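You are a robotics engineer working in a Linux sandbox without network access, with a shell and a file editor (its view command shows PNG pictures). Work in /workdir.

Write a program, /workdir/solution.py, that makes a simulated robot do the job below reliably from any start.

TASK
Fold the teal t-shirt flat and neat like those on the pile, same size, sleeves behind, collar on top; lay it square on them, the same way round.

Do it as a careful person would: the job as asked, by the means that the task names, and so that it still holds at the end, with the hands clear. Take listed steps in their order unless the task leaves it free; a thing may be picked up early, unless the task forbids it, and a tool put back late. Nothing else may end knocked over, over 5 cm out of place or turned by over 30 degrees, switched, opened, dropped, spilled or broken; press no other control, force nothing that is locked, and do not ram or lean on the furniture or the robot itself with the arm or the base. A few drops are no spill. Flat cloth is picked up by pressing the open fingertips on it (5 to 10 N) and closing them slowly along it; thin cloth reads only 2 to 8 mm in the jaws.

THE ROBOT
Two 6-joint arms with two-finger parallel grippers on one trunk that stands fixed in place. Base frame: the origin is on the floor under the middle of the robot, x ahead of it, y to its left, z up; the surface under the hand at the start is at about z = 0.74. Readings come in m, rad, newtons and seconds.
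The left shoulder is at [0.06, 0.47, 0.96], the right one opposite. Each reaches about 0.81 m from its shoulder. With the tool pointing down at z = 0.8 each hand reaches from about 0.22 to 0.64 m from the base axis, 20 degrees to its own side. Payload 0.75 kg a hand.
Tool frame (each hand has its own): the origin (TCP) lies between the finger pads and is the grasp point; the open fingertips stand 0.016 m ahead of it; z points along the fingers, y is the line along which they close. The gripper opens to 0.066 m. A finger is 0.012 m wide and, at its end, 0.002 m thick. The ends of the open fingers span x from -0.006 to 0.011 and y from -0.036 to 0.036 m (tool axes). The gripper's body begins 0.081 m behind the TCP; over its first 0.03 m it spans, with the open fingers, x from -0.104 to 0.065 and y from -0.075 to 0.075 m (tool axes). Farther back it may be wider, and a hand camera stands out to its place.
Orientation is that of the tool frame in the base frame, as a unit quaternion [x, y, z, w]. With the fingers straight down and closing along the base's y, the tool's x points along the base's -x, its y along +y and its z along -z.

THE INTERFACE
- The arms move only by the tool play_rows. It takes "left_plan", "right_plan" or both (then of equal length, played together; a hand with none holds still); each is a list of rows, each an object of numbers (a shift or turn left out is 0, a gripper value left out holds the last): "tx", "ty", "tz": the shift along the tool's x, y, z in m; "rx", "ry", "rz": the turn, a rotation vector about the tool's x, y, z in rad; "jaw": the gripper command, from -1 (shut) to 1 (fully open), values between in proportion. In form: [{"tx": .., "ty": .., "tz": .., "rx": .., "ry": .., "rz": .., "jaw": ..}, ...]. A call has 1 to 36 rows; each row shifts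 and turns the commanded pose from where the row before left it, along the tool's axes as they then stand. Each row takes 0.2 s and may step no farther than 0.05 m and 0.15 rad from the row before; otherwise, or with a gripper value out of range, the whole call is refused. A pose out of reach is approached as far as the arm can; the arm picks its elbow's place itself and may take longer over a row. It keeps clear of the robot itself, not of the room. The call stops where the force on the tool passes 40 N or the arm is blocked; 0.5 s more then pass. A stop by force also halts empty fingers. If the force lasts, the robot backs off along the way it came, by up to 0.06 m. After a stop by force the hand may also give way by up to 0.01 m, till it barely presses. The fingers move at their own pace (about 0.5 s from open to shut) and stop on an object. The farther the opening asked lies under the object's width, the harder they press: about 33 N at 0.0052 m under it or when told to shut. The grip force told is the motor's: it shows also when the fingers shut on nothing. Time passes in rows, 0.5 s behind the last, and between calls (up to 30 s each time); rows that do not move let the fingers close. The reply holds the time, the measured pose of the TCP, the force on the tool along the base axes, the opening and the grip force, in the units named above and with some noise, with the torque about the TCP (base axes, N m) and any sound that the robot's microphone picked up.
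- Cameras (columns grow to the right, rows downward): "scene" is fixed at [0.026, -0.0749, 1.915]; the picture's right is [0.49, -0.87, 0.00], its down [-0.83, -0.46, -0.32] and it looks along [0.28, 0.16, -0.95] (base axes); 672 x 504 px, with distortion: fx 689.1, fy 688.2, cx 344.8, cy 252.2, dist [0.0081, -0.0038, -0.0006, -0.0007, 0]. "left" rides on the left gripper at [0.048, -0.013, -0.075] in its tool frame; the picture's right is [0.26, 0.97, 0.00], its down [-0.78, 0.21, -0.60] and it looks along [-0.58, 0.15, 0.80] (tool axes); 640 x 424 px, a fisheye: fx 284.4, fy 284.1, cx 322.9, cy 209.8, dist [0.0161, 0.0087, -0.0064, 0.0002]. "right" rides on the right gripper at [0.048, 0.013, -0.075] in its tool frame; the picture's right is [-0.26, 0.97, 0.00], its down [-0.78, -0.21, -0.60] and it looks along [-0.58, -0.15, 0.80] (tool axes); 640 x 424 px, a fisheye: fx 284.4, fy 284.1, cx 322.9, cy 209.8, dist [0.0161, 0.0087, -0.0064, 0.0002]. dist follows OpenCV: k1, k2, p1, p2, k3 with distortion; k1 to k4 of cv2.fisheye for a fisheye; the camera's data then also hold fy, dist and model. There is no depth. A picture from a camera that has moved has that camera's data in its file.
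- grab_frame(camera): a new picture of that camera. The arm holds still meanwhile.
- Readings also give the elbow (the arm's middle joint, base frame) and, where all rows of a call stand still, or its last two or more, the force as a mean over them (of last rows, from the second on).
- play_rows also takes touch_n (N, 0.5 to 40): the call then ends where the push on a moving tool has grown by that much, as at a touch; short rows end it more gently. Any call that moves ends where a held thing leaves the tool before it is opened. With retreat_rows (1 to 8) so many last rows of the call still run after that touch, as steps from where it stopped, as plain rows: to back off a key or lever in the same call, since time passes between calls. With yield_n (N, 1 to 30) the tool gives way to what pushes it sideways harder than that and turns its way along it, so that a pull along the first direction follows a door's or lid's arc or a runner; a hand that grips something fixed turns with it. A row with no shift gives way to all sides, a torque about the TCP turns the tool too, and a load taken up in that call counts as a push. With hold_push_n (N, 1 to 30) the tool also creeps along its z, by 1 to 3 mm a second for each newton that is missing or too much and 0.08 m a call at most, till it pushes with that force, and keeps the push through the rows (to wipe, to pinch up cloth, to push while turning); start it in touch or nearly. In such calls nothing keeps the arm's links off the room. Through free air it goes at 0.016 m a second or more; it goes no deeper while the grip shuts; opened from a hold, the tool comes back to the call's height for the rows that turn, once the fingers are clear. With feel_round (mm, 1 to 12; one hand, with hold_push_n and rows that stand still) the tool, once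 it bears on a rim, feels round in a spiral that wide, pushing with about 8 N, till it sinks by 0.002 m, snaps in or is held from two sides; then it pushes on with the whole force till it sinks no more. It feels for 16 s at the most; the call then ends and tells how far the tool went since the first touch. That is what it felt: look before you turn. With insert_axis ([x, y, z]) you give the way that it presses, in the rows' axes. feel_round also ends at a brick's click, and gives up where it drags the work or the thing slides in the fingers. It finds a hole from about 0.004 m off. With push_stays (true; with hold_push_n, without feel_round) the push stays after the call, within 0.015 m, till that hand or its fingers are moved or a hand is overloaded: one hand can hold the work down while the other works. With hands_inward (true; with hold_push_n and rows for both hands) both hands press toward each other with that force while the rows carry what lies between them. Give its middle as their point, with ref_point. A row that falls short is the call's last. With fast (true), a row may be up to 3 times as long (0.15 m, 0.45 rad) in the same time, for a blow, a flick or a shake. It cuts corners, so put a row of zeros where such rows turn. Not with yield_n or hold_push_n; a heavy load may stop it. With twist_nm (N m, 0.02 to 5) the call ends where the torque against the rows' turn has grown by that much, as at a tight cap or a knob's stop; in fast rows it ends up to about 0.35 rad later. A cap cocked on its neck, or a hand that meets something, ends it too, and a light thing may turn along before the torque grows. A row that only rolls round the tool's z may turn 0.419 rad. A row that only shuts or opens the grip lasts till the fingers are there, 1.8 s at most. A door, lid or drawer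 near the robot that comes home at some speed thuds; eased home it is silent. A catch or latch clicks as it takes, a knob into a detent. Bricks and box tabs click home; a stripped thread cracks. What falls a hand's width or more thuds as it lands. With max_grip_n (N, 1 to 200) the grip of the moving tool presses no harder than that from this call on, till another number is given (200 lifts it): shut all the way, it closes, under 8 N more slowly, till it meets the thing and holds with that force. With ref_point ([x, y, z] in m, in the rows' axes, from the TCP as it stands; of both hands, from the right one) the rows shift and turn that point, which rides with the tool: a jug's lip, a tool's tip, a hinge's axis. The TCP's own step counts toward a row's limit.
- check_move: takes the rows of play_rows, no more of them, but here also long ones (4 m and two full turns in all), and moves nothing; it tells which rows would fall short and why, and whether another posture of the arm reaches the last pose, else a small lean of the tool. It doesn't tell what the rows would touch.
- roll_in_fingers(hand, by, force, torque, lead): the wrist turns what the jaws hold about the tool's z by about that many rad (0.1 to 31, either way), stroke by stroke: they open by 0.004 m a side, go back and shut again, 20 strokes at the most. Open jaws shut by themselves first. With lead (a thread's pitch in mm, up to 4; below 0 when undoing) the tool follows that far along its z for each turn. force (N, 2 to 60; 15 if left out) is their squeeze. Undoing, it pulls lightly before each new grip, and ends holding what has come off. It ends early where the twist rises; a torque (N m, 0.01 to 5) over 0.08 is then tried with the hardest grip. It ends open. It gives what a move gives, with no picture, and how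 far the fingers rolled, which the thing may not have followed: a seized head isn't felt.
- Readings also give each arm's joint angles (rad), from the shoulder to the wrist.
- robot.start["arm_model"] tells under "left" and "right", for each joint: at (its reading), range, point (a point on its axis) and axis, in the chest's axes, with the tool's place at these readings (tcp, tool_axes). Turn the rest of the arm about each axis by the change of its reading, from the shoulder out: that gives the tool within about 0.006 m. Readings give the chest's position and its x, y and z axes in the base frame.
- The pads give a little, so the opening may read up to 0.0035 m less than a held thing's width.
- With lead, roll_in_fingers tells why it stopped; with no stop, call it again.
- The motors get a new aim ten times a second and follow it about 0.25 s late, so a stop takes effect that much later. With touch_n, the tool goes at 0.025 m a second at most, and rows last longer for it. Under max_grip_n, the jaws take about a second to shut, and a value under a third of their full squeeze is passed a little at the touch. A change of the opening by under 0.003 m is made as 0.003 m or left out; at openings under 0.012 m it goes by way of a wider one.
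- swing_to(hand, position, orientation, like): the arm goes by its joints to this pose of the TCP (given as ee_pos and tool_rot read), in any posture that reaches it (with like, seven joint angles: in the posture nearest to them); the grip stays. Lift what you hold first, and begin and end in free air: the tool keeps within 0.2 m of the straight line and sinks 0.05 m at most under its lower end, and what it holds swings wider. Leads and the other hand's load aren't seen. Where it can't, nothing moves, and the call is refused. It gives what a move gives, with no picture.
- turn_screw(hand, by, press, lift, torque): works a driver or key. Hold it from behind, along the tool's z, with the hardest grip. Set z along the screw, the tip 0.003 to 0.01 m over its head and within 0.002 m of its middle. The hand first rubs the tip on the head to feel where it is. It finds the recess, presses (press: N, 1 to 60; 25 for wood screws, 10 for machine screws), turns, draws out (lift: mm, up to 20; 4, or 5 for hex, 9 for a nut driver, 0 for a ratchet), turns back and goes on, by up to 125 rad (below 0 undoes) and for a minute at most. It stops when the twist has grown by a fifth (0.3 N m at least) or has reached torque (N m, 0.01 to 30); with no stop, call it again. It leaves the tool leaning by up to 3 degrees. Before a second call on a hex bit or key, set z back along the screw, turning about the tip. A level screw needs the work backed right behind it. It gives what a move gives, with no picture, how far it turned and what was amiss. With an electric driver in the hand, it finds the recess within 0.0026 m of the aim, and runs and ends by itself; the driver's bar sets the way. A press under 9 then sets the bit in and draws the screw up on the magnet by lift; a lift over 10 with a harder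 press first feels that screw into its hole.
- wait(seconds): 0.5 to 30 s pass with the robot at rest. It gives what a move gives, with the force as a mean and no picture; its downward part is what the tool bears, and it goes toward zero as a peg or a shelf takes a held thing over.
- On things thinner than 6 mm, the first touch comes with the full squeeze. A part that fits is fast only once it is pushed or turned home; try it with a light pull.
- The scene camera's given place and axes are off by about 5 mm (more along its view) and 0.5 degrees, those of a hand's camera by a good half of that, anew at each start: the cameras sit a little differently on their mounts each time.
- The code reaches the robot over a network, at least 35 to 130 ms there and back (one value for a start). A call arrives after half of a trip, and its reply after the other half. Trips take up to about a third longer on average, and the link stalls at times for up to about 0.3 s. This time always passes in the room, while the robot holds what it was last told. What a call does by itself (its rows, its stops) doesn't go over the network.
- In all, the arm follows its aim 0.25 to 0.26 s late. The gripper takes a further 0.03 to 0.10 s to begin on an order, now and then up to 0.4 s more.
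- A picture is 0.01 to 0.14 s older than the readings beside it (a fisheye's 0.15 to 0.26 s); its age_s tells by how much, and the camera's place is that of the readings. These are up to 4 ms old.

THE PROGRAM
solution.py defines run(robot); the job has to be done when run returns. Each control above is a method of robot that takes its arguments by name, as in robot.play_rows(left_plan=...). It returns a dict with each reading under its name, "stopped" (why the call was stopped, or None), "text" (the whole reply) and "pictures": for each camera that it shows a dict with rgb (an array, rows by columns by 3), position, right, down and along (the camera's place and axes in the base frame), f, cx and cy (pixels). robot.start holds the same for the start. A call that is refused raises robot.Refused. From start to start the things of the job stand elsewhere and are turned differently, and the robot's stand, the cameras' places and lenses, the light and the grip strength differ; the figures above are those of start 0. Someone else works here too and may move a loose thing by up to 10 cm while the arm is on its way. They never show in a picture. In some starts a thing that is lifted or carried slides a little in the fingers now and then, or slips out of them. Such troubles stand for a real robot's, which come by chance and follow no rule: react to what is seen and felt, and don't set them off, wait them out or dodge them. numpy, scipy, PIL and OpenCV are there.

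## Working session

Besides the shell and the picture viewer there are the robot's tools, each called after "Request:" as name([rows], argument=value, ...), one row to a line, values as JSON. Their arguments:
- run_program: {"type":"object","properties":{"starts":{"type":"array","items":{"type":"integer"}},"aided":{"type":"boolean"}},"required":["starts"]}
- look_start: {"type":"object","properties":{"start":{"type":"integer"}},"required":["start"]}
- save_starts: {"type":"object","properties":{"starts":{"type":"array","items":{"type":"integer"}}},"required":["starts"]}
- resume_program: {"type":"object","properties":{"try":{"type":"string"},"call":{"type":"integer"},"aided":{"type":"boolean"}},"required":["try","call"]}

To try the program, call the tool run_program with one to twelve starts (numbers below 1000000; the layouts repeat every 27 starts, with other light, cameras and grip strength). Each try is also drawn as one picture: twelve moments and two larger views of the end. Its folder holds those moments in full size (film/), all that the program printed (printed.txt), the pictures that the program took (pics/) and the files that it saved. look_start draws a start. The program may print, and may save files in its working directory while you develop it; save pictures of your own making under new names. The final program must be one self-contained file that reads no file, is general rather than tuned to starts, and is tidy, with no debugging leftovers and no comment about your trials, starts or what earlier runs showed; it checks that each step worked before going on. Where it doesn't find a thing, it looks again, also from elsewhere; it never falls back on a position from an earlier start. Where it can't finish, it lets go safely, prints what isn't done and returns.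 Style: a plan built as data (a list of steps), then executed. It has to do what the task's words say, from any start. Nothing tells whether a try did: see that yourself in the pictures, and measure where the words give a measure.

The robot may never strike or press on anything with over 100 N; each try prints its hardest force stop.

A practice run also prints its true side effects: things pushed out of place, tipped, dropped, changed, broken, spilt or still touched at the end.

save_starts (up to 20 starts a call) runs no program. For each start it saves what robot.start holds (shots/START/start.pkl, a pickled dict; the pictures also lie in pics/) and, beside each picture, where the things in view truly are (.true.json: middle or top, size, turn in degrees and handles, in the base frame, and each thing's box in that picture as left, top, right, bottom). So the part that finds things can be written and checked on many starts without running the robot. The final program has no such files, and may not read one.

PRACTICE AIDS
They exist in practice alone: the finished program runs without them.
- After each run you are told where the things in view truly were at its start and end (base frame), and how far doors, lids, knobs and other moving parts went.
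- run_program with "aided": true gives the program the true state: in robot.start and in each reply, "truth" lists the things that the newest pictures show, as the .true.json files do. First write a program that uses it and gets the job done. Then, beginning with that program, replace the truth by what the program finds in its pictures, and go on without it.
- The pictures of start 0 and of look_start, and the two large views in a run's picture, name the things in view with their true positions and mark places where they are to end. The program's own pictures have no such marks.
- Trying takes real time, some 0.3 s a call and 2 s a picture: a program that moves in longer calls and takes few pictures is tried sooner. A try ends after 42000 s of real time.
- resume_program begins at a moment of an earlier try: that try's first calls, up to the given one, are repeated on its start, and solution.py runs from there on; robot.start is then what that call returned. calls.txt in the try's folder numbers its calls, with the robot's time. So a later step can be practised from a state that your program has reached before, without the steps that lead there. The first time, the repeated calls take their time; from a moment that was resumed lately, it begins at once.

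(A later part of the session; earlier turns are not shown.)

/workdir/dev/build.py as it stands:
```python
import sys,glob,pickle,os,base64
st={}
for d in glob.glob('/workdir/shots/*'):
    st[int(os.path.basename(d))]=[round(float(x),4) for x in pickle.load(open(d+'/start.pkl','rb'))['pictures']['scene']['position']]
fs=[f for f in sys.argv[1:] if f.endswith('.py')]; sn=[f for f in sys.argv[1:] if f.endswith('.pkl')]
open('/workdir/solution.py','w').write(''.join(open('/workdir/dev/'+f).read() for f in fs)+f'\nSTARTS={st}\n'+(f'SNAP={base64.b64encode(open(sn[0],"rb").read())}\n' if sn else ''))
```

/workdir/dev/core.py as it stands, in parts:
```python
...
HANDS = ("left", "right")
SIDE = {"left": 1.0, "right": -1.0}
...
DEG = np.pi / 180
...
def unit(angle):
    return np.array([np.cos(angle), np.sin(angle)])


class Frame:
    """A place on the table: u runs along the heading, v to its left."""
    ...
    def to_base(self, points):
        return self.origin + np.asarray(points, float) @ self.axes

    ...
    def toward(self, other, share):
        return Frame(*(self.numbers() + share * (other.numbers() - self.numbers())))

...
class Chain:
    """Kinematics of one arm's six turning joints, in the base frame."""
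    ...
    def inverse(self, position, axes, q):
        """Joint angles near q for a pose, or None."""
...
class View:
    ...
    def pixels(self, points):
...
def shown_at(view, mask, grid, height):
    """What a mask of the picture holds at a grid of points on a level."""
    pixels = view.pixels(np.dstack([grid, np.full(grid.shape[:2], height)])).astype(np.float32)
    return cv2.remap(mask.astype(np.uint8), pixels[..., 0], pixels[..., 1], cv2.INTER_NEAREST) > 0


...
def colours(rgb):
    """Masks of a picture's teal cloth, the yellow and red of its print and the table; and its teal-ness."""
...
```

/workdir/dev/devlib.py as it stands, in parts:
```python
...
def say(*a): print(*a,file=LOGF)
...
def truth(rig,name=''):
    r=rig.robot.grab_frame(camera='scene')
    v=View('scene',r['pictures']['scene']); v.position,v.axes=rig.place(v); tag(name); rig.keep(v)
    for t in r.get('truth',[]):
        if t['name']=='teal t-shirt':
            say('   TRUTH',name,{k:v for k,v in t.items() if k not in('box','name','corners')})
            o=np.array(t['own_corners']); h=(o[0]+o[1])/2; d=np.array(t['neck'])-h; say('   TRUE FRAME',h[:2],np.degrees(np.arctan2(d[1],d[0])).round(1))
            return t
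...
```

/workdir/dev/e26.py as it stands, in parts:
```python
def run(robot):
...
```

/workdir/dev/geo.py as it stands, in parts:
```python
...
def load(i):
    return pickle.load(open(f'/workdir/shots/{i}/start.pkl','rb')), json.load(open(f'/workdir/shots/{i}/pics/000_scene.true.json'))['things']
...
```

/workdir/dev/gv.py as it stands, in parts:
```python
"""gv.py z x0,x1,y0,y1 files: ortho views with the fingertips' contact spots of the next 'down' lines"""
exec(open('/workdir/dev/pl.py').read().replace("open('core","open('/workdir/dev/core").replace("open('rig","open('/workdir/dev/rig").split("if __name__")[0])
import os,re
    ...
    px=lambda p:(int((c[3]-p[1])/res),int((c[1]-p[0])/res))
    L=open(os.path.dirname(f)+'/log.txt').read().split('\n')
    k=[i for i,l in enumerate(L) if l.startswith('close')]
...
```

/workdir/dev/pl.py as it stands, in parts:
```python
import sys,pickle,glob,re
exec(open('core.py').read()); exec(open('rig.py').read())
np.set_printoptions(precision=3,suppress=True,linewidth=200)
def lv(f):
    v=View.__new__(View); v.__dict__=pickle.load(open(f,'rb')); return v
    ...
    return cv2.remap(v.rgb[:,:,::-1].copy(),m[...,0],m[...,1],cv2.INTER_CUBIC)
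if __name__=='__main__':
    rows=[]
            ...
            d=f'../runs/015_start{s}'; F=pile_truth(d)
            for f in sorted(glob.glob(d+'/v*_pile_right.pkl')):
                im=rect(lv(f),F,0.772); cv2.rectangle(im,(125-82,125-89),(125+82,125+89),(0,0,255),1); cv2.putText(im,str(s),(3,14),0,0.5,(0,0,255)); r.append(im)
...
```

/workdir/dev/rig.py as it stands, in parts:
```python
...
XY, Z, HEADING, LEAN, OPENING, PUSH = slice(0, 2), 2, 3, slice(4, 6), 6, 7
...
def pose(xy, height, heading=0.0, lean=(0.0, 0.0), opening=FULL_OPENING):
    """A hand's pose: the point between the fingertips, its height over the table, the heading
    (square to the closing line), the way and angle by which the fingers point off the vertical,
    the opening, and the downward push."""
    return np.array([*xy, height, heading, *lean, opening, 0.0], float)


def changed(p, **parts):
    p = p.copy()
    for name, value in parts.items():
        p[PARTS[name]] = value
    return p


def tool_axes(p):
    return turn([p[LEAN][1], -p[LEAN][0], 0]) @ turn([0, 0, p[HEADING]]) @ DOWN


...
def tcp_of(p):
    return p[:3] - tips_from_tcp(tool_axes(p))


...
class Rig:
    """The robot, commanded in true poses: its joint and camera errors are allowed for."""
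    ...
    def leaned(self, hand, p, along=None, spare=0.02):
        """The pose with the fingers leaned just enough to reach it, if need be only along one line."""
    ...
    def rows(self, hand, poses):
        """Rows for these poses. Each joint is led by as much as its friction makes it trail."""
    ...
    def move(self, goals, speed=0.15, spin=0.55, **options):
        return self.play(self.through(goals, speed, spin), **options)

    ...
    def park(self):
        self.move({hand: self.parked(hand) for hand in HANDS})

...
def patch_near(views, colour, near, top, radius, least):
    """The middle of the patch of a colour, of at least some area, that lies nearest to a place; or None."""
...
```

View /workdir/pics/m.png

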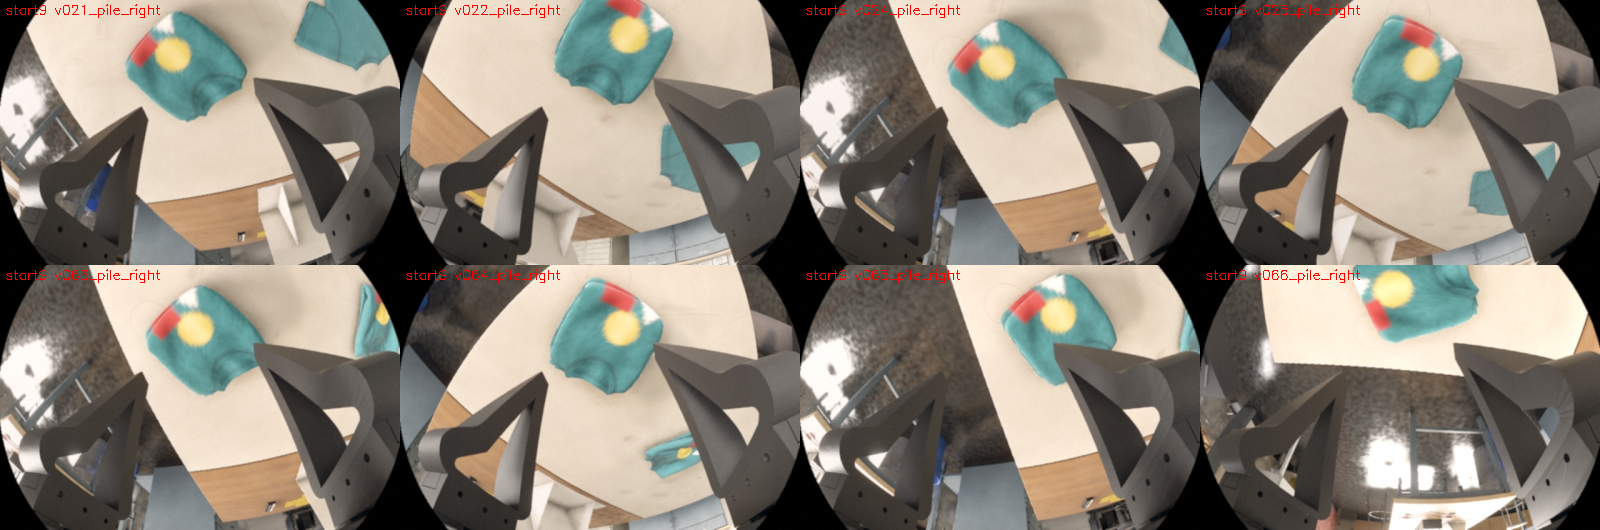

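```bash
cd /workdir/runs && cat > /tmp/k.py <<'E'
exec(open('/workdir/dev/pl.py').read().replace("open('core","open('/workdir/dev/core").replace("open('rig","open('/workdir/dev/rig").split("if __name__")[0])
import os
for d in sorted(glob.glob('038_start*'))+sorted(glob.glob('015_start*')):
    fs=sorted(glob.glob(d+'/v*_pile_right.pkl'))
    if not fs: continue
    out=[]
    for f in ([fs[0],fs[len(fs)//2],fs[-1]] if d[:3]=='038' else fs[:1]):
        v=lv(f); c=colours(v.rgb); im=cv2.GaussianBlur(v.rgb.astype(np.float32),(0,0),0.8); R,G,B=im.transpose(2,0,1)
        hull=cv2.morphologyEx(c['teal'].astype(np.uint8),cv2.MORPH_CLOSE,np.ones((61,61)))>0
        yel=(G-B)/(G+1)*hull*(R>0.9*G)*(R<1.3*G); yel=cv2.GaussianBlur(yel,(0,0),6); k=np.unravel_index(yel.argmax(),yel.shape)
        disc=np.median(im[k[0]-8:k[0]+8,k[1]-8:k[1]+8].reshape(-1,3),0)
        ring=(cv2.dilate(hull.astype(np.uint8),np.ones((41,41)))>0)&~(cv2.dilate(hull.astype(np.uint8),np.ones((15,15)))>0)&(G>100); tab=np.median(im[ring],0)
        f2=lambda x:'%3d,%3d,%3d (%.2f)'%(*x,(x[1]-x[2])/x[1])
        out.append(f2(disc)+' t '+f2(tab))
    print(d[:3],d[9:].ljust(3),' | '.join(out))
E
python3 /tmp/k.py
```

```text
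038 0   234,210,111 (0.47) t 210,198,176 (0.11) | 233,208,104 (0.50) t 202,189,165 (0.13) | 190,158, 75 (0.52) t 217,204,179 (0.12)
038 1   220,189, 94 (0.50) t 205,187,163 (0.12) | 222,191, 95 (0.50) t 203,185,160 (0.13) | 219,189, 98 (0.48) t 200,182,159 (0.13)
038 12  225,199, 85 (0.57) t 198,187,159 (0.15) | 220,194, 81 (0.58) t 181,170,142 (0.16) | 210,182, 78 (0.57) t 193,182,154 (0.15)
numpy/_core/fromnumeric.py:3860: RuntimeWarning: Mean of empty slice.
  return _methods._mean(a, axis=axis, dtype=dtype,
numpy/_core/_methods.py:136: RuntimeWarning: invalid value encountered in divide
  ret = um.true_divide(
Traceback (most recent call last):
  File "/tmp/k.py", line 14, in <module>
    out.append(f2(disc)+' t '+f2(tab))
               ~~^^^^^^
  File "/tmp/k.py", line 13, in <lambda>
    f2=lambda x:'%3d,%3d,%3d (%.2f)'%(*x,(x[1]-x[2])/x[1])
                ~~~~~~~~~~~~~~~~~~~~^~~~~~~~~~~~~~~~~~~~~~
ValueError: cannot convert float NaN to integer
```

```bash
cd /workdir/runs && sed -i "s/'%3d,%3d,%3d (%.2f)'/'%3.0f,%3.0f,%3.0f (%.2f)'/" /tmp/k.py && python3 /tmp/k.py 2>/dev/null
```

```text
038 0   235,211,111 (0.47) t 211,198,177 (0.11) | 234,209,104 (0.50) t 202,190,165 (0.13) | 191,158, 75 (0.52) t 217,204,180 (0.12)
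038 1   220,190, 94 (0.50) t 206,187,164 (0.12) | 222,192, 95 (0.50) t 203,185,161 (0.13) | 219,190, 99 (0.48) t 200,183,159 (0.13)
038 12  225,200, 85 (0.57) t 199,188,159 (0.15) | 220,194, 81 (0.58) t 182,170,143 (0.16) | 210,183, 78 (0.57) t 193,182,154 (0.15)
038 14  254,234,114 (0.51) t 224,212,196 (0.08) | nan,nan,nan (nan) t 254,244,228 (0.07) | 255,231,113 (0.51) t 235,222,206 (0.07)
038 18  254,223,116 (0.48) t 221,204,180 (0.12) | 204,167, 68 (0.59) t 222,205,181 (0.12) | 227,195, 85 (0.56) t 219,202,179 (0.11)
038 21  237,211, 95 (0.55) t 212,201,177 (0.12) | 196,162, 64 (0.61) t 206,194,167 (0.14) | 194,164, 71 (0.57) t 200,188,163 (0.13)
038 22  234,204,105 (0.48) t 206,187,162 (0.13) | 223,192, 86 (0.55) t 206,189,166 (0.12) | 244,210, 96 (0.54) t 219,201,175 (0.13)
038 26  218,194, 87 (0.55) t 195,183,159 (0.13) | 213,187, 83 (0.56) t 173,160,137 (0.15) | 181,154, 67 (0.57) t 173,161,140 (0.13)
038 3   246,218,103 (0.53) t 214,199,169 (0.15) | 253,225,113 (0.50) t 225,210,181 (0.14) | 253,226,112 (0.50) t 230,215,185 (0.14)
038 4   247,217, 98 (0.55) t 212,198,174 (0.12) | 199,174, 76 (0.56) t 168,156,136 (0.13) | 235,203, 87 (0.57) t 197,183,159 (0.13)
038 7   252,226,106 (0.53) t 216,202,176 (0.13) | 215,191, 83 (0.57) t 187,176,152 (0.13) | 213,183, 78 (0.57) t 197,186,161 (0.13)
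038 9   241,213,122 (0.43) t 222,206,186 (0.10) | 223,196,100 (0.49) t 206,189,170 (0.10) | 254,226,140 (0.38) t 225,206,184 (0.11)
015 12  225,199, 84 (0.58) t 198,187,159 (0.15)
015 14  255,234,115 (0.51) t 222,209,193 (0.08)
015 18  254,224,117 (0.48) t 224,207,183 (0.11)
015 19  248,224,115 (0.49) t 213,202,181 (0.10)
015 2   233,213, 97 (0.55) t 204,197,173 (0.13)
015 22  233,203,104 (0.49) t 205,186,161 (0.13)
015 23  242,211, 95 (0.55) t 214,197,167 (0.15)
015 24  189,166, 75 (0.55) t 167,155,137 (0.12)
015 26  218,193, 86 (0.56) t 193,181,157 (0.13)
015 3   246,217,101 (0.53) t 216,202,172 (0.15)
015 7   253,227,104 (0.54) t 216,202,176 (0.13)
015 9   240,212,119 (0.44) t 223,206,187 (0.10)
```

```bash
cd /workdir/runs && cat > /tmp/k.py <<'E'
exec(open('/workdir/dev/pl.py').read().replace("open('core","open('/workdir/dev/core").replace("open('rig","open('/workdir/dev/rig").split("if __name__")[0])
for k in ('024','025','063','064','065'):
    v=lv(f'038_start9/v{k}_pile_right.pkl'); c=colours(v.rgb); print(k,v.position,v.told[0],v.axes[2],v.told[1][2],np.degrees(v.joints),c['yellow'].sum(),c['red'].sum())
    p=v.pixels([0.571,-0.423,0.78]).astype(int); print(p,v.rgb[p[1],p[0]],c['yellow'][p[1],p[0]],v.rgb.dtype)
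E
python3 /tmp/k.py
```

```text
024 [ 0.496 -0.383  1.05 ] [ 0.485 -0.391  1.051] [ 0.58  -0.152 -0.801] [ 0.529 -0.133 -0.838] [ 7.28  25.991 69.893  2.638 86.973  8.072] 1529 1223
[300 112] [244 216 134] True uint8
025 [ 0.547 -0.486  1.049] [ 0.537 -0.495  1.048] [ 0.342  0.491 -0.801] [ 0.305  0.521 -0.798] [  1.166  32.715  58.695   2.585  91.627 -68.277] 1177 1413
[338  94] [242 217 141] True uint8
063 [ 0.5   -0.381  1.047] [ 0.489 -0.389  1.049] [ 0.568 -0.142 -0.81 ] [ 0.517 -0.123 -0.847] [ 7.581 27.665 67.845  2.582 88.416  7.107] 2011 1373
[297 114] [251 223 138] True uint8
064 [ 0.554 -0.483  1.046] [ 0.545 -0.492  1.044] [ 0.32   0.494 -0.808] [ 0.282  0.524 -0.804] [  1.548  35.012  55.539   2.433  93.483 -68.853] 1323 1427
[338  92] [253 226 147] True uint8
065 [ 0.502 -0.483  1.046] [ 0.489 -0.49   1.048] [ 0.568 -0.135 -0.812] [ 0.523 -0.107 -0.845] [-4.434 26.903 69.279  2.772 87.844 -5.104] 1241 1581
[400  90] [255 230 149] True uint8
```

```bash
cd /workdir/runs && cat > /tmp/k.py <<'E'
exec(open('/workdir/dev/pl.py').read().replace("open('core","open('/workdir/dev/core").replace("open('rig","open('/workdir/dev/rig").split("if __name__")[0])
V=[lv(f'038_start9/v{k}_pile_right.pkl') for k in ('063','064')]; near=np.array([0.599,-0.397]); top=0.78
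grid = Frame(*near, 0).grid(0.17, 0.17, 0.002)
S=[shown_at(view, colours(view.rgb)['yellow'], grid, top) for view in V]; print([s.sum() for s in S])
seen=np.any(S,0); count, labels = cv2.connectedComponents(seen.astype(np.uint8)); print(count,[(labels==k).sum() for k in range(count)])
print(patch_near(V,'yellow',near,top,0.17,6e-4))
ims=[]
for v in V:
    c=colours(v.rgb); im=v.rgb[:,:,::-1].copy(); im[c['yellow']]=(255,0,0); im[c['red']]=(0,0,255); ims.append(im)
cv2.imwrite('/workdir/pics/m.png',np.hstack(ims))
E
python3 /tmp/k.py
```

```text
[np.int64(248), np.int64(248)]
3 [np.int64(28613), np.int64(138), np.int64(149)]
None
```

View /workdir/pics/m.png

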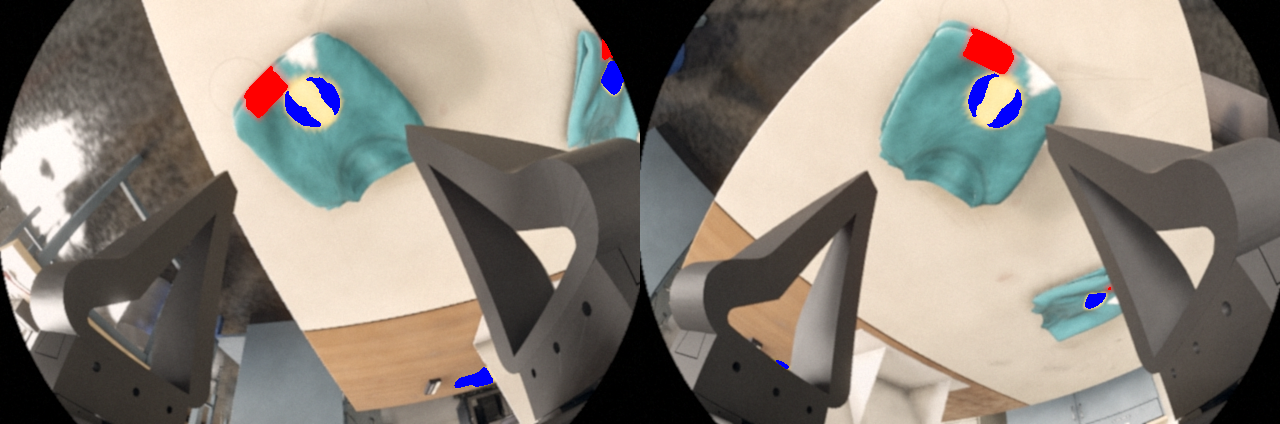

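```bash
cd /workdir/runs && cat > ../dev/lk.py <<'E'
"""lk.py STEP CAM crop z dirs: ortho view of the last look picture of a step"""
import sys,glob,os,subprocess,pickle,re
step,cam,crop,z,cols=sys.argv[1:6]; fs=[]
for d in sys.argv[6:]:
    s=f'{d}/snap_{step}.pkl'
    if not os.path.exists(s): continue
    clock=pickle.load(open(s,'rb'))['clock']
    n=0
    for l in open(d+'/calls.txt'):
        w=l.split()
        if len(w)>3 and w[0].isdigit() and float(w[1])<=clock+0.6 and w[3]=='grab_frame': n+=1
    c=[f for f in sorted(glob.glob(f'{d}/v*_look_{cam}.pkl')) if os.path.getmtime(f)<=os.path.getmtime(s)+1e9]
    L=open(d+'/log.txt').read(); k=L[:L.index('SNAP '+step)].count('\nfound'); fs.append(c[k-1]+':o')
subprocess.run(['python3','/workdir/dev/vm.py',cols,'crop='+crop,'z='+z]+fs)
E
python3 ../dev/lk.py flap2 left 0.26,0.70,-0.11,0.17 0.75 10 038_start{0,14,9,7,18,21,12,26,4,22}; cp ../pics/m.png ../pics/m1.png;  python3 ../dev/lk.py half left 0.28,0.57,-0.14,0.14 0.755 10 038_start{0,14,9,7,18,21,12,26,4,22}; cp ../pics/m.png ../pics/m2.png; python3 ../dev/lk.py round right 0.46,0.74,-0.14,0.14 0.755 10 038_start{0,14,9,7,18,21,12,26,4,22}; python3 -c "
import cv2,numpy as np
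cv2.imwrite('../pics/m.png',np.vstack([cv2.imread('../pics/'+f) for f in ('m1.png','m2.png','m.png')]))"; grep -E "^(PROBE half|PROBE lift)" 038_start{0,14,9,7,18,21,12,26,4,22}/log.txt | cut -c5-
```

```text
start0/log.txt:PROBE lift (23,-52,15) (-1,28,25) (251,-8,41) (219,57,88) (287,27,112) top 162
start0/log.txt:PROBE half (340,38,16) (334,-59,26) (246,-1,4) (242,-35,19) (280,-36,38) top 52
start14/log.txt:PROBE lift (3,-52,10) (19,47,22) (196,-43,119) (212,32,117) (248,0,154) top 171
start14/log.txt:PROBE half (328,53,9) (315,-48,15) (298,8,12) (294,-23,15) (347,-5,5) top 38
start9/log.txt:PROBE lift (-1,-56,13) (-5,21,11) (191,-56,111) (206,19,114) (240,-3,160) top 169
start9/log.txt:PROBE half (332,52,11) (336,-22,11) (306,30,13) (295,-12,17) (352,-2,7) top 38
start7/log.txt:PROBE lift (2,-65,12) (0,37,13) (199,-48,107) (207,22,105) (247,-2,157) top 171
start7/log.txt:PROBE half (336,73,9) (336,-41,11) (289,-35,7) (277,34,5) (353,-6,4) top 35
start18/log.txt:PROBE lift (3,-49,15) (12,30,13) (182,-52,111) (205,30,110) (255,-4,156) top 172
start18/log.txt:PROBE half (315,47,13) (307,-23,11) (298,1,5) (277,-25,17) (347,0,2) top 35
start21/log.txt:PROBE lift (3,-59,15) (7,30,15) (186,-52,121) (197,21,119) (226,-4,175) top 178
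start21/log.txt:PROBE half (334,72,14) (330,-29,14) (308,19,5) (309,36,5) (355,23,4) top 43
start12/log.txt:PROBE lift (7,-44,15) (9,36,16) (196,-40,113) (214,35,112) (248,7,169) top 176
start12/log.txt:PROBE half (328,45,12) (324,-32,14) (288,21,6) (285,-23,19) (348,0,4) top 38
start26/log.txt:PROBE lift (1,-44,17) (8,41,18) (198,-26,125) (206,37,110) (250,8,162) top 176
start26/log.txt:PROBE half (331,56,10) (322,-36,15) (290,2,5) (280,36,6) (357,5,2) top 33
start4/log.txt:PROBE lift (10,-41,14) (18,35,16) (206,-42,114) (213,36,117) (252,7,166) top 173
start4/log.txt:PROBE half (322,41,13) (309,-36,13) (280,26,7) (276,-18,14) (341,-1,2) top 35
start22/log.txt:PROBE lift (8,-49,15) (13,52,16) (202,-39,121) (216,41,107) (246,2,168) top 173
start22/log.txt:PROBE half (333,49,13) (327,-51,15) (295,-28,6) (299,2,5) (343,0,6) top 39
```

View /workdir/pics/m.png

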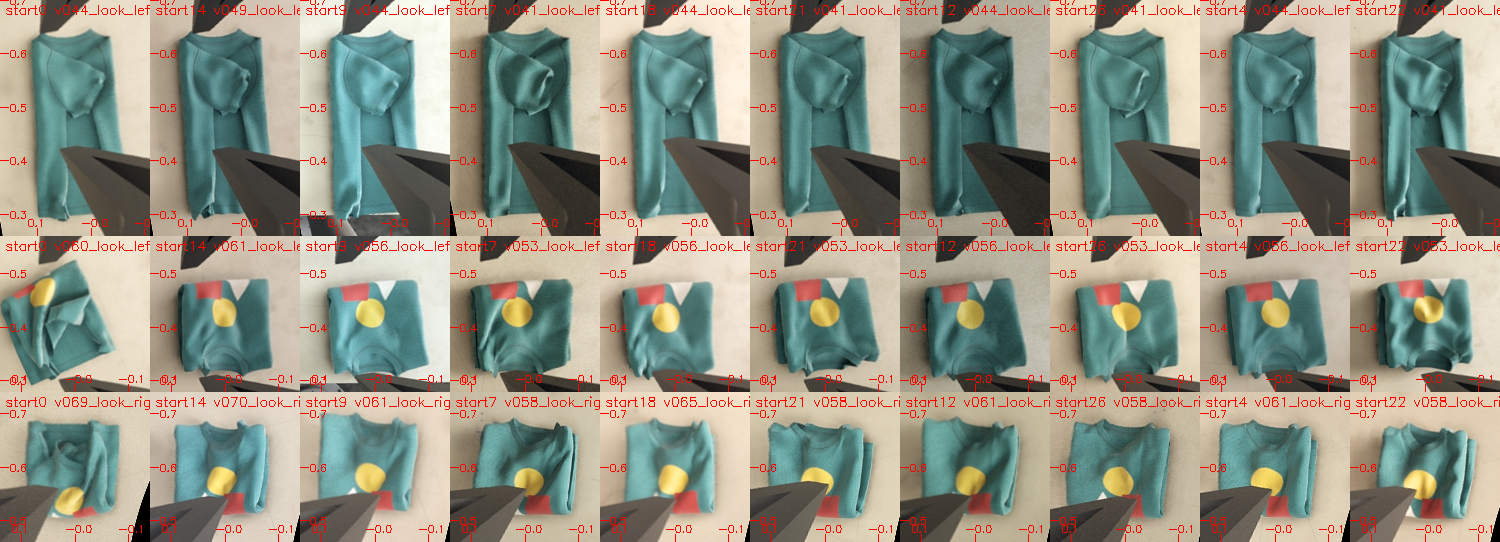

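```bash
cd /workdir/runs && grep -hE "^(close|drag|arc|lift|lay|hang)" 029_start*/log.txt 03*/log.txt | grep -oE "w=[0-9.]+ g=[0-9-]+" | awk -F'[= ]' '$2<10{k=int($2*2)/2" "($4<2?"0-1":$4<15?"2-14":$4<29?"15-28":"29+"); c[k]++} END{for(k in c) print k,c[k]}' | sort -n | tr '\n' ';'; echo; grep -hE "^(close|drag|arc|lift|lay|hang).* w=[0-9]\.[0-9] g=[01]$" 029_start*/log.txt 03*/log.txt | cut -c1-150; sed -n '/===== half/,/SNAP half/p' 038_start0/log.txt | grep -E "^(down|close|lift|lay|     \||aim|hover)" | tail -22 | cut -c1-200
```

```text
0 0-1 4;0 15-28 33;0.5 29+ 2;1 0-1 2;1 29+ 10;1.5 0-1 1;1.5 15-28 26;1.5 2-14 12;1.5 29+ 36;2 15-28 24;2 2-14 54;2 29+ 40;2.5 15-28 6;2.5 2-14 109;2.5 29+ 21;3 15-28 11;3 2-14 77;3 29+ 27;3.5 15-28 7;3.5 2-14 42;3.5 29+ 7;4 15-28 4;4 2-14 48;4 29+ 1;4.5 15-28 2;4.5 2-14 21;4.5 29+ 6;5 15-28 3;5 2-14 6;5.5 15-28 1;6 15-28 3;6 2-14 7;6.5 2-14 7;7 15-28 1;7 2-14 4;8 2-14 1;
close    t=332/1648 r xy=[0.43  0.039] h=5.2 a=[-111.    1.   18.] d=[ 8.3 -4.   3.5] F=[7.8, 7.3, 7.0] w=0.0 g=1
close    t=333/1676 r xy=[0.429 0.041] h=7.1 a=[-111.    1.   18.] d=[ 7.5 -2.3  5.5] F=[-1.2, -2.6, 1.0] w=0.0 g=1
close    t=273/1203 l xy=[0.281 0.066] h=-1.5 a=[ 88.   6. -17.] d=[-17.9  -2.5  -0. ] F=[-1.1, 1.2, 3.7] w=0.1 g=0
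close    t=274/1214 l xy=[0.281 0.066] h=-1.1 a=[ 88.   6. -17.] d=[ 0.2 -0.4  0.4] F=[-2.5, 2.7, 0.0] w=0.0 g=0
close    t=240/117 l xy=[0.561 0.047] h=2.3 a=[-66.  11. -28.] d=[7.  3.3 1.2] F=[8.9, -4.9, 3.1] w=1.5 g=0
lift     t=301/1036 r xy=[ 0.577 -0.022] h=149.9 a=[88. 11. 35.] d=[ 1.3 -0.4 -5.1] F=[1.0, 1.3, -3.0] w=1.0 g=0
lay      t=308/1147 r xy=[ 0.346 -0.039] h=47.2 a=[119.  28.  32.] d=[3.9 0.6 5.2] F=[1.6, 1.3, 1.2] w=1.0 g=0
down     t=239/740 l xy=[0.415 0.023] h=6.2 a=[ 4.  0. -0.] d=[1.8 0.2 3.2] F=[-6.8, 7.0, 16.5] w=66.0 g=0
down     t=239/750 l xy=[0.414 0.024] h=5.1 a=[ 4. -0. -0.] d=[1.3 0.9 2.1] F=[-6.3, 6.7, 16.6] w=66.0 g=0
hover 141 137 153 [-4.4 -1.2]
down     t=264/817 l xy=[0.377 0.004] h=7.4 a=[ 6. -0.  0.] d=[-0.2  1.6 -3.6] F=[-3.0, 2.8, 2.8] w=66.0 g=0
down     t=266/837 l xy=[0.378 0.003] h=5.8 a=[ 6.  0. -0.] d=[ 1.5 -0.1  2.8] F=[0.3, -1.3, 16.4] w=66.0 g=0
down     t=267/846 l xy=[0.378 0.003] h=5.8 a=[ 6.  0. -0.] d=[ 1.5 -0.1  2.8] F=[0.3, -0.2, 16.9] w=66.0 g=0
hover 116 106 179 [-2.7 -4.4]
aim left [-1.5  1.1]
aim right [-1.7 -3. ]
down     t=294/922 l xy=[0.584 0.089] h=10.1 a=[-62.  12. -27.] d=[ 1.2 -0.5  0.2] F=[-8.5, 5.4, 2.2] w=48.0 g=0
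down     t=294/922 r xy=[ 0.595 -0.028] h=6.9 a=[74. 11. 46.] d=[ 0.1  0.7 -1.5] F=[-8.5, -4.4, 2.9] w=47.8 g=0
down     t=295/947 l xy=[0.586 0.086] h=2.9 a=[-61.  12. -27.] d=[ 1.8 -0.  -0.1] F=[-5.8, 4.3, 9.6] w=48.0 g=0
down     t=295/947 r xy=[ 0.599 -0.023] h=1.3 a=[74. 11. 47.] d=[ 2.4 -0.5 -1.7] F=[-7.3, -4.6, 8.3] w=47.8 g=0
down     t=296/960 l xy=[0.587 0.086] h=3.6 a=[-61.  12. -27.] d=[ 2.3 -0.3  0.7] F=[-4.5, 3.7, 9.5] w=48.0 g=0
down     t=296/960 r xy=[ 0.599 -0.024] h=-0.7 a=[74. 11. 47.] d=[ 2.3 -1.  -2. ] F=[0.2, -1.0, 7.8] w=48.0 g=1
close    t=298/998 l xy=[0.566 0.077] h=4.7 a=[-61.  13. -27.] d=[7.7 5.  2.7] F=[10.3, -3.8, 2.8] w=2.8 g=4
close    t=298/998 r xy=[ 0.575 -0.019] h=1.9 a=[74. 12. 46.] d=[ 7.5 -4.   1.4] F=[8.4, 4.0, 2.5] w=1.6 g=2
lift     t=301/1036 l xy=[0.565 0.079] h=151.3 a=[-75.  11. -28.] d=[ 0.3 -0.7 -3.7] F=[1.2, -0.4, -3.3] w=1.8 g=33
lift     t=301/1036 r xy=[ 0.577 -0.022] h=149.9 a=[88. 11. 35.] d=[ 1.3 -0.4 -5.1] F=[1.0, 1.3, -3.0] w=1.0 g=0
lay      t=308/1147 l xy=[0.332 0.062] h=43.7 a=[-104.   35.  -23.] d=[3.3 1.1 1.7] F=[1.2, -1.3, 1.6] w=1.8 g=33
lay      t=308/1147 r xy=[ 0.346 -0.039] h=47.2 a=[119.  28.  32.] d=[3.9 0.6 5.2] F=[1.6, 1.3, 1.2] w=1.0 g=0
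     | left hand out of reach, approached as far as the arm can: row 5 (row 5: the arm would meet the robot's body; short by 0.005 m and 0.0 rad)
```

```bash
cd /workdir/runs && cat > /tmp/k.py <<'E'
exec(open('/workdir/dev/pl.py').read().replace("open('core","open('/workdir/dev/core").replace("open('rig","open('/workdir/dev/rig").split("if __name__")[0])
np.set_printoptions(precision=0,suppress=True,linewidth=200)
S=pickle.load(open(f'038_start18/snap_flap2.pkl','rb'))
rig=Rig.__new__(Rig); rig.chain={}
for hand in HANDS: rig.chain[hand]=Chain.__new__(Chain); rig.chain[hand].__dict__=S['chain'][hand]
for flip,tilt1,hd in ((1,16,0),(1,16,5),(1,20,-5),(0,24,0)):
  for hand in ('right',):
    c=rig.chain[hand]; q=c.at.copy(); splay,top,low,back=22*DEG,0.155,0.042,42; out=[]
    above=Frame(0.555,0.0,hd*DEG); goal=Frame(0.35,0.0,hd*DEG)
    for a in np.linspace(0,90,9)*DEG:
        pl=above.toward(goal,np.sin(a)); share=0.3+0.7*np.sin(a); h=pl.heading+SIDE[hand]*(splay*(1-2*share)-np.pi/2); tilt=tilt1*DEG
        p=pose(pl.to_base((0,SIDE[hand]*0.05)),low+(top-low)*np.cos(a),h+flip*SIDE[hand]*np.pi,unit(h)*tilt+pl.axes[0]*back*DEG*share**2,0); p=rig.leaned(hand,p,spare=0.015); h=p[HEADING]
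        if a==0:
            for k in np.linspace(0,1,10): q=c.inverse(tcp_of(changed(p,heading=h*k,xy=(0.4+0.15*k,SIDE[hand]*(0.3-0.24*k)))),tool_axes(changed(p,heading=h*k)),q)
        q=c.inverse(tcp_of(p),tool_axes(p),q); out.append(str(np.degrees(np.r_[q[3:],p[LEAN]])))
    print(flip,tilt1,hd,' '.join(out))
E
python3 /tmp/k.py
```

```text
1 16 0 [ 10.  69. 134.  11.  20.] [  7.  68. 132.   9.  16.] [  3.  55. 130.  13.  16.] [ -4.  44. 133.  18.  16.] [-16.  35. 141.  23.  16.] [-32.  30. 156.  28.  15.] [-50.  28. 173.  32.  15.] [-63.  27. 187.  35.  15.] [-71.  27. 196.  36.  15.]
1 16 5 [ 11.  69. 128.  11.  21.] [  9.  70. 126.   7.  17.] [  6.  56. 123.  11.  17.] [ -0.  44. 124.  16.  17.] [-11.  34. 132.  22.  18.] [-27.  27. 146.  27.  18.] [-48.  23. 166.  31.  18.] [-65.  23. 184.  34.  18.] [-76.  23. 195.  35.  18.]
1 20 -5 [ 11.  70. 139.  10.  20.] [  9.  60. 135.  11.  19.] [  5.  49. 134.  14.  19.] [ -3.  40. 137.  19.  18.] [-16.  32. 147.  24.  17.] [-34.  28. 164.  28.  17.] [-52.  26. 181.  32.  16.] [-65.  27. 195.  35.  16.] [-73.  27. 203.  36.  15.]
0 24 0 [ 16.  70. -48.   7.  24.] [ 15.  58. -55.   9.  24.] [ 13.  47. -58.  12.  24.] [  7.  36. -57.  16.  24.] [ -3.  27. -50.  21.  23.] [-24.  20. -31.  26.  23.] [-51.  17.  -5.  30.  23.] [-73.  18.  18.  32.  22.] [-87.  18.  31.  33.  22.]
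```

```bash
cd /workdir/dev && cat > e27.py <<'E'

def run(robot):
    rig=Rig(robot); rig.park()
    def held(hand,x,a,h,splay,tilt,back):
        hd=SIDE[hand]*(splay-90)*DEG
        return pose((x,SIDE[hand]*a),h,hd,unit(hd)*tilt*DEG+np.array([back*DEG,0]),0)
    for x,splay,back in ((0.5,22,0),(0.45,0,10),(0.39,-15,30),(0.35,-22,42),(0.35,-10,42)):
        rig.move({h:held(h,x,0.10,0.12,splay,24,back) for h in HANDS})
        for tilt in (30,24,20,16):
            P={h:[held(h,x,a,0.12,splay,tilt,back) for a in np.arange(0.1,0.009,-0.005)] for h in HANDS}
            t=robot.check_move(**{h+'_plan':rig.rows(h,P[h])[0] for h in HANDS})['text']
            say('CHECK',x,splay,back,tilt,t[:260].replace('\n',' | '))
E
python3 build.py core.py rig.py devlib.py job.py e27.py
```

```text
(no output)
```

Request:
run_program(starts=[0], aided=true)

```text
start 0: the program ran to its end; ended at 15 s after 26 calls; force stops 0; side effects: none; picture: runs/039_start0/film.png
truly, at the start (base frame, m): teal t-shirt middle [0.407, 0.119, 0.742], its own corners (two of the hem, then the upper outer ends) [[0.21, 0.006, 0.742], [0.241, 0.273, 0.745], [0.518, 0.316, 0.743], [0.47, -0.099, 0.743]], the middle of its top edge [0.566, 0.1, 0.742], 100% lying open; folded teal t-shirt middle [0.454, -0.296, 0.77], turned -77.0 degrees; folded teal t-shirt middle [0.454, -0.299, 0.75], turned -79.0 degrees
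truly, at the end (base frame, m): teal t-shirt middle [0.407, 0.119, 0.742], its own corners (two of the hem, then the upper outer ends) [[0.21, 0.006, 0.742], [0.241, 0.273, 0.745], [0.518, 0.316, 0.743], [0.47, -0.099, 0.743]], the middle of its top edge [0.566, 0.1, 0.742], 100% lying open; folded teal t-shirt middle [0.454, -0.296, 0.77], turned -77.0 degrees; folded teal t-shirt middle [0.454, -0.299, 0.75], turned -79.0 degrees
```

```bash
cd /workdir/runs && grep -E "CHECK|\|" 039_start0/log.txt | cut -c1-300
```

```text
CHECK 0.5 22 0 30 every row is in reach
CHECK 0.5 22 0 24 every row is in reach
CHECK 0.5 22 0 20 every row is in reach
CHECK 0.5 22 0 16 every row is in reach
CHECK 0.45 0 10 30 every row is in reach
CHECK 0.45 0 10 24 left hand would fall short: row 18 (row 18: the arm would meet the other arm; short by 0.003 m and 0.0 rad; another posture of the arm reaches the last pose)
CHECK 0.45 0 10 20 right hand would fall short: row 16 (row 16: the arm would meet the other arm; short by 0.005 m and 0.0 rad; another posture of the arm reaches the last pose)
CHECK 0.45 0 10 16 every row is in reach
CHECK 0.39 -15 30 30 every row is in reach
CHECK 0.39 -15 30 24 every row is in reach
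CHECK 0.39 -15 30 20 left hand would fall short: row 15 (row 15: the arm would meet the other arm; short by 0.003 m and 0.0 rad; another posture of the arm reaches the last pose)
CHECK 0.39 -15 30 16 every row is in reach
CHECK 0.35 -22 42 30 every row is in reach
CHECK 0.35 -22 42 24 every row is in reach
CHECK 0.35 -22 42 20 every row is in reach
CHECK 0.35 -22 42 16 left hand would fall short: row 13 (row 13: the arm would meet the other arm; short by 0.005 m and 0.0 rad; another posture of the arm reaches the last pose)
CHECK 0.35 -10 42 30 every row is in reach
CHECK 0.35 -10 42 24 left hand would fall short: row 17 (row 17: the arm would meet the other arm; short by 0.005 m and 0.0 rad; another posture of the arm reaches the last pose)
CHECK 0.35 -10 42 20 left hand would fall short: row 15 (row 15: the arm would meet the other arm; short by 0.005 m and 0.0 rad; another posture of the arm reaches the last pose)
CHECK 0.35 -10 42 16 right hand would fall short: row 13 (row 13: the arm would meet the other arm; short by 0.005 m and 0.0 rad; another posture of the arm reaches the last pose)
```

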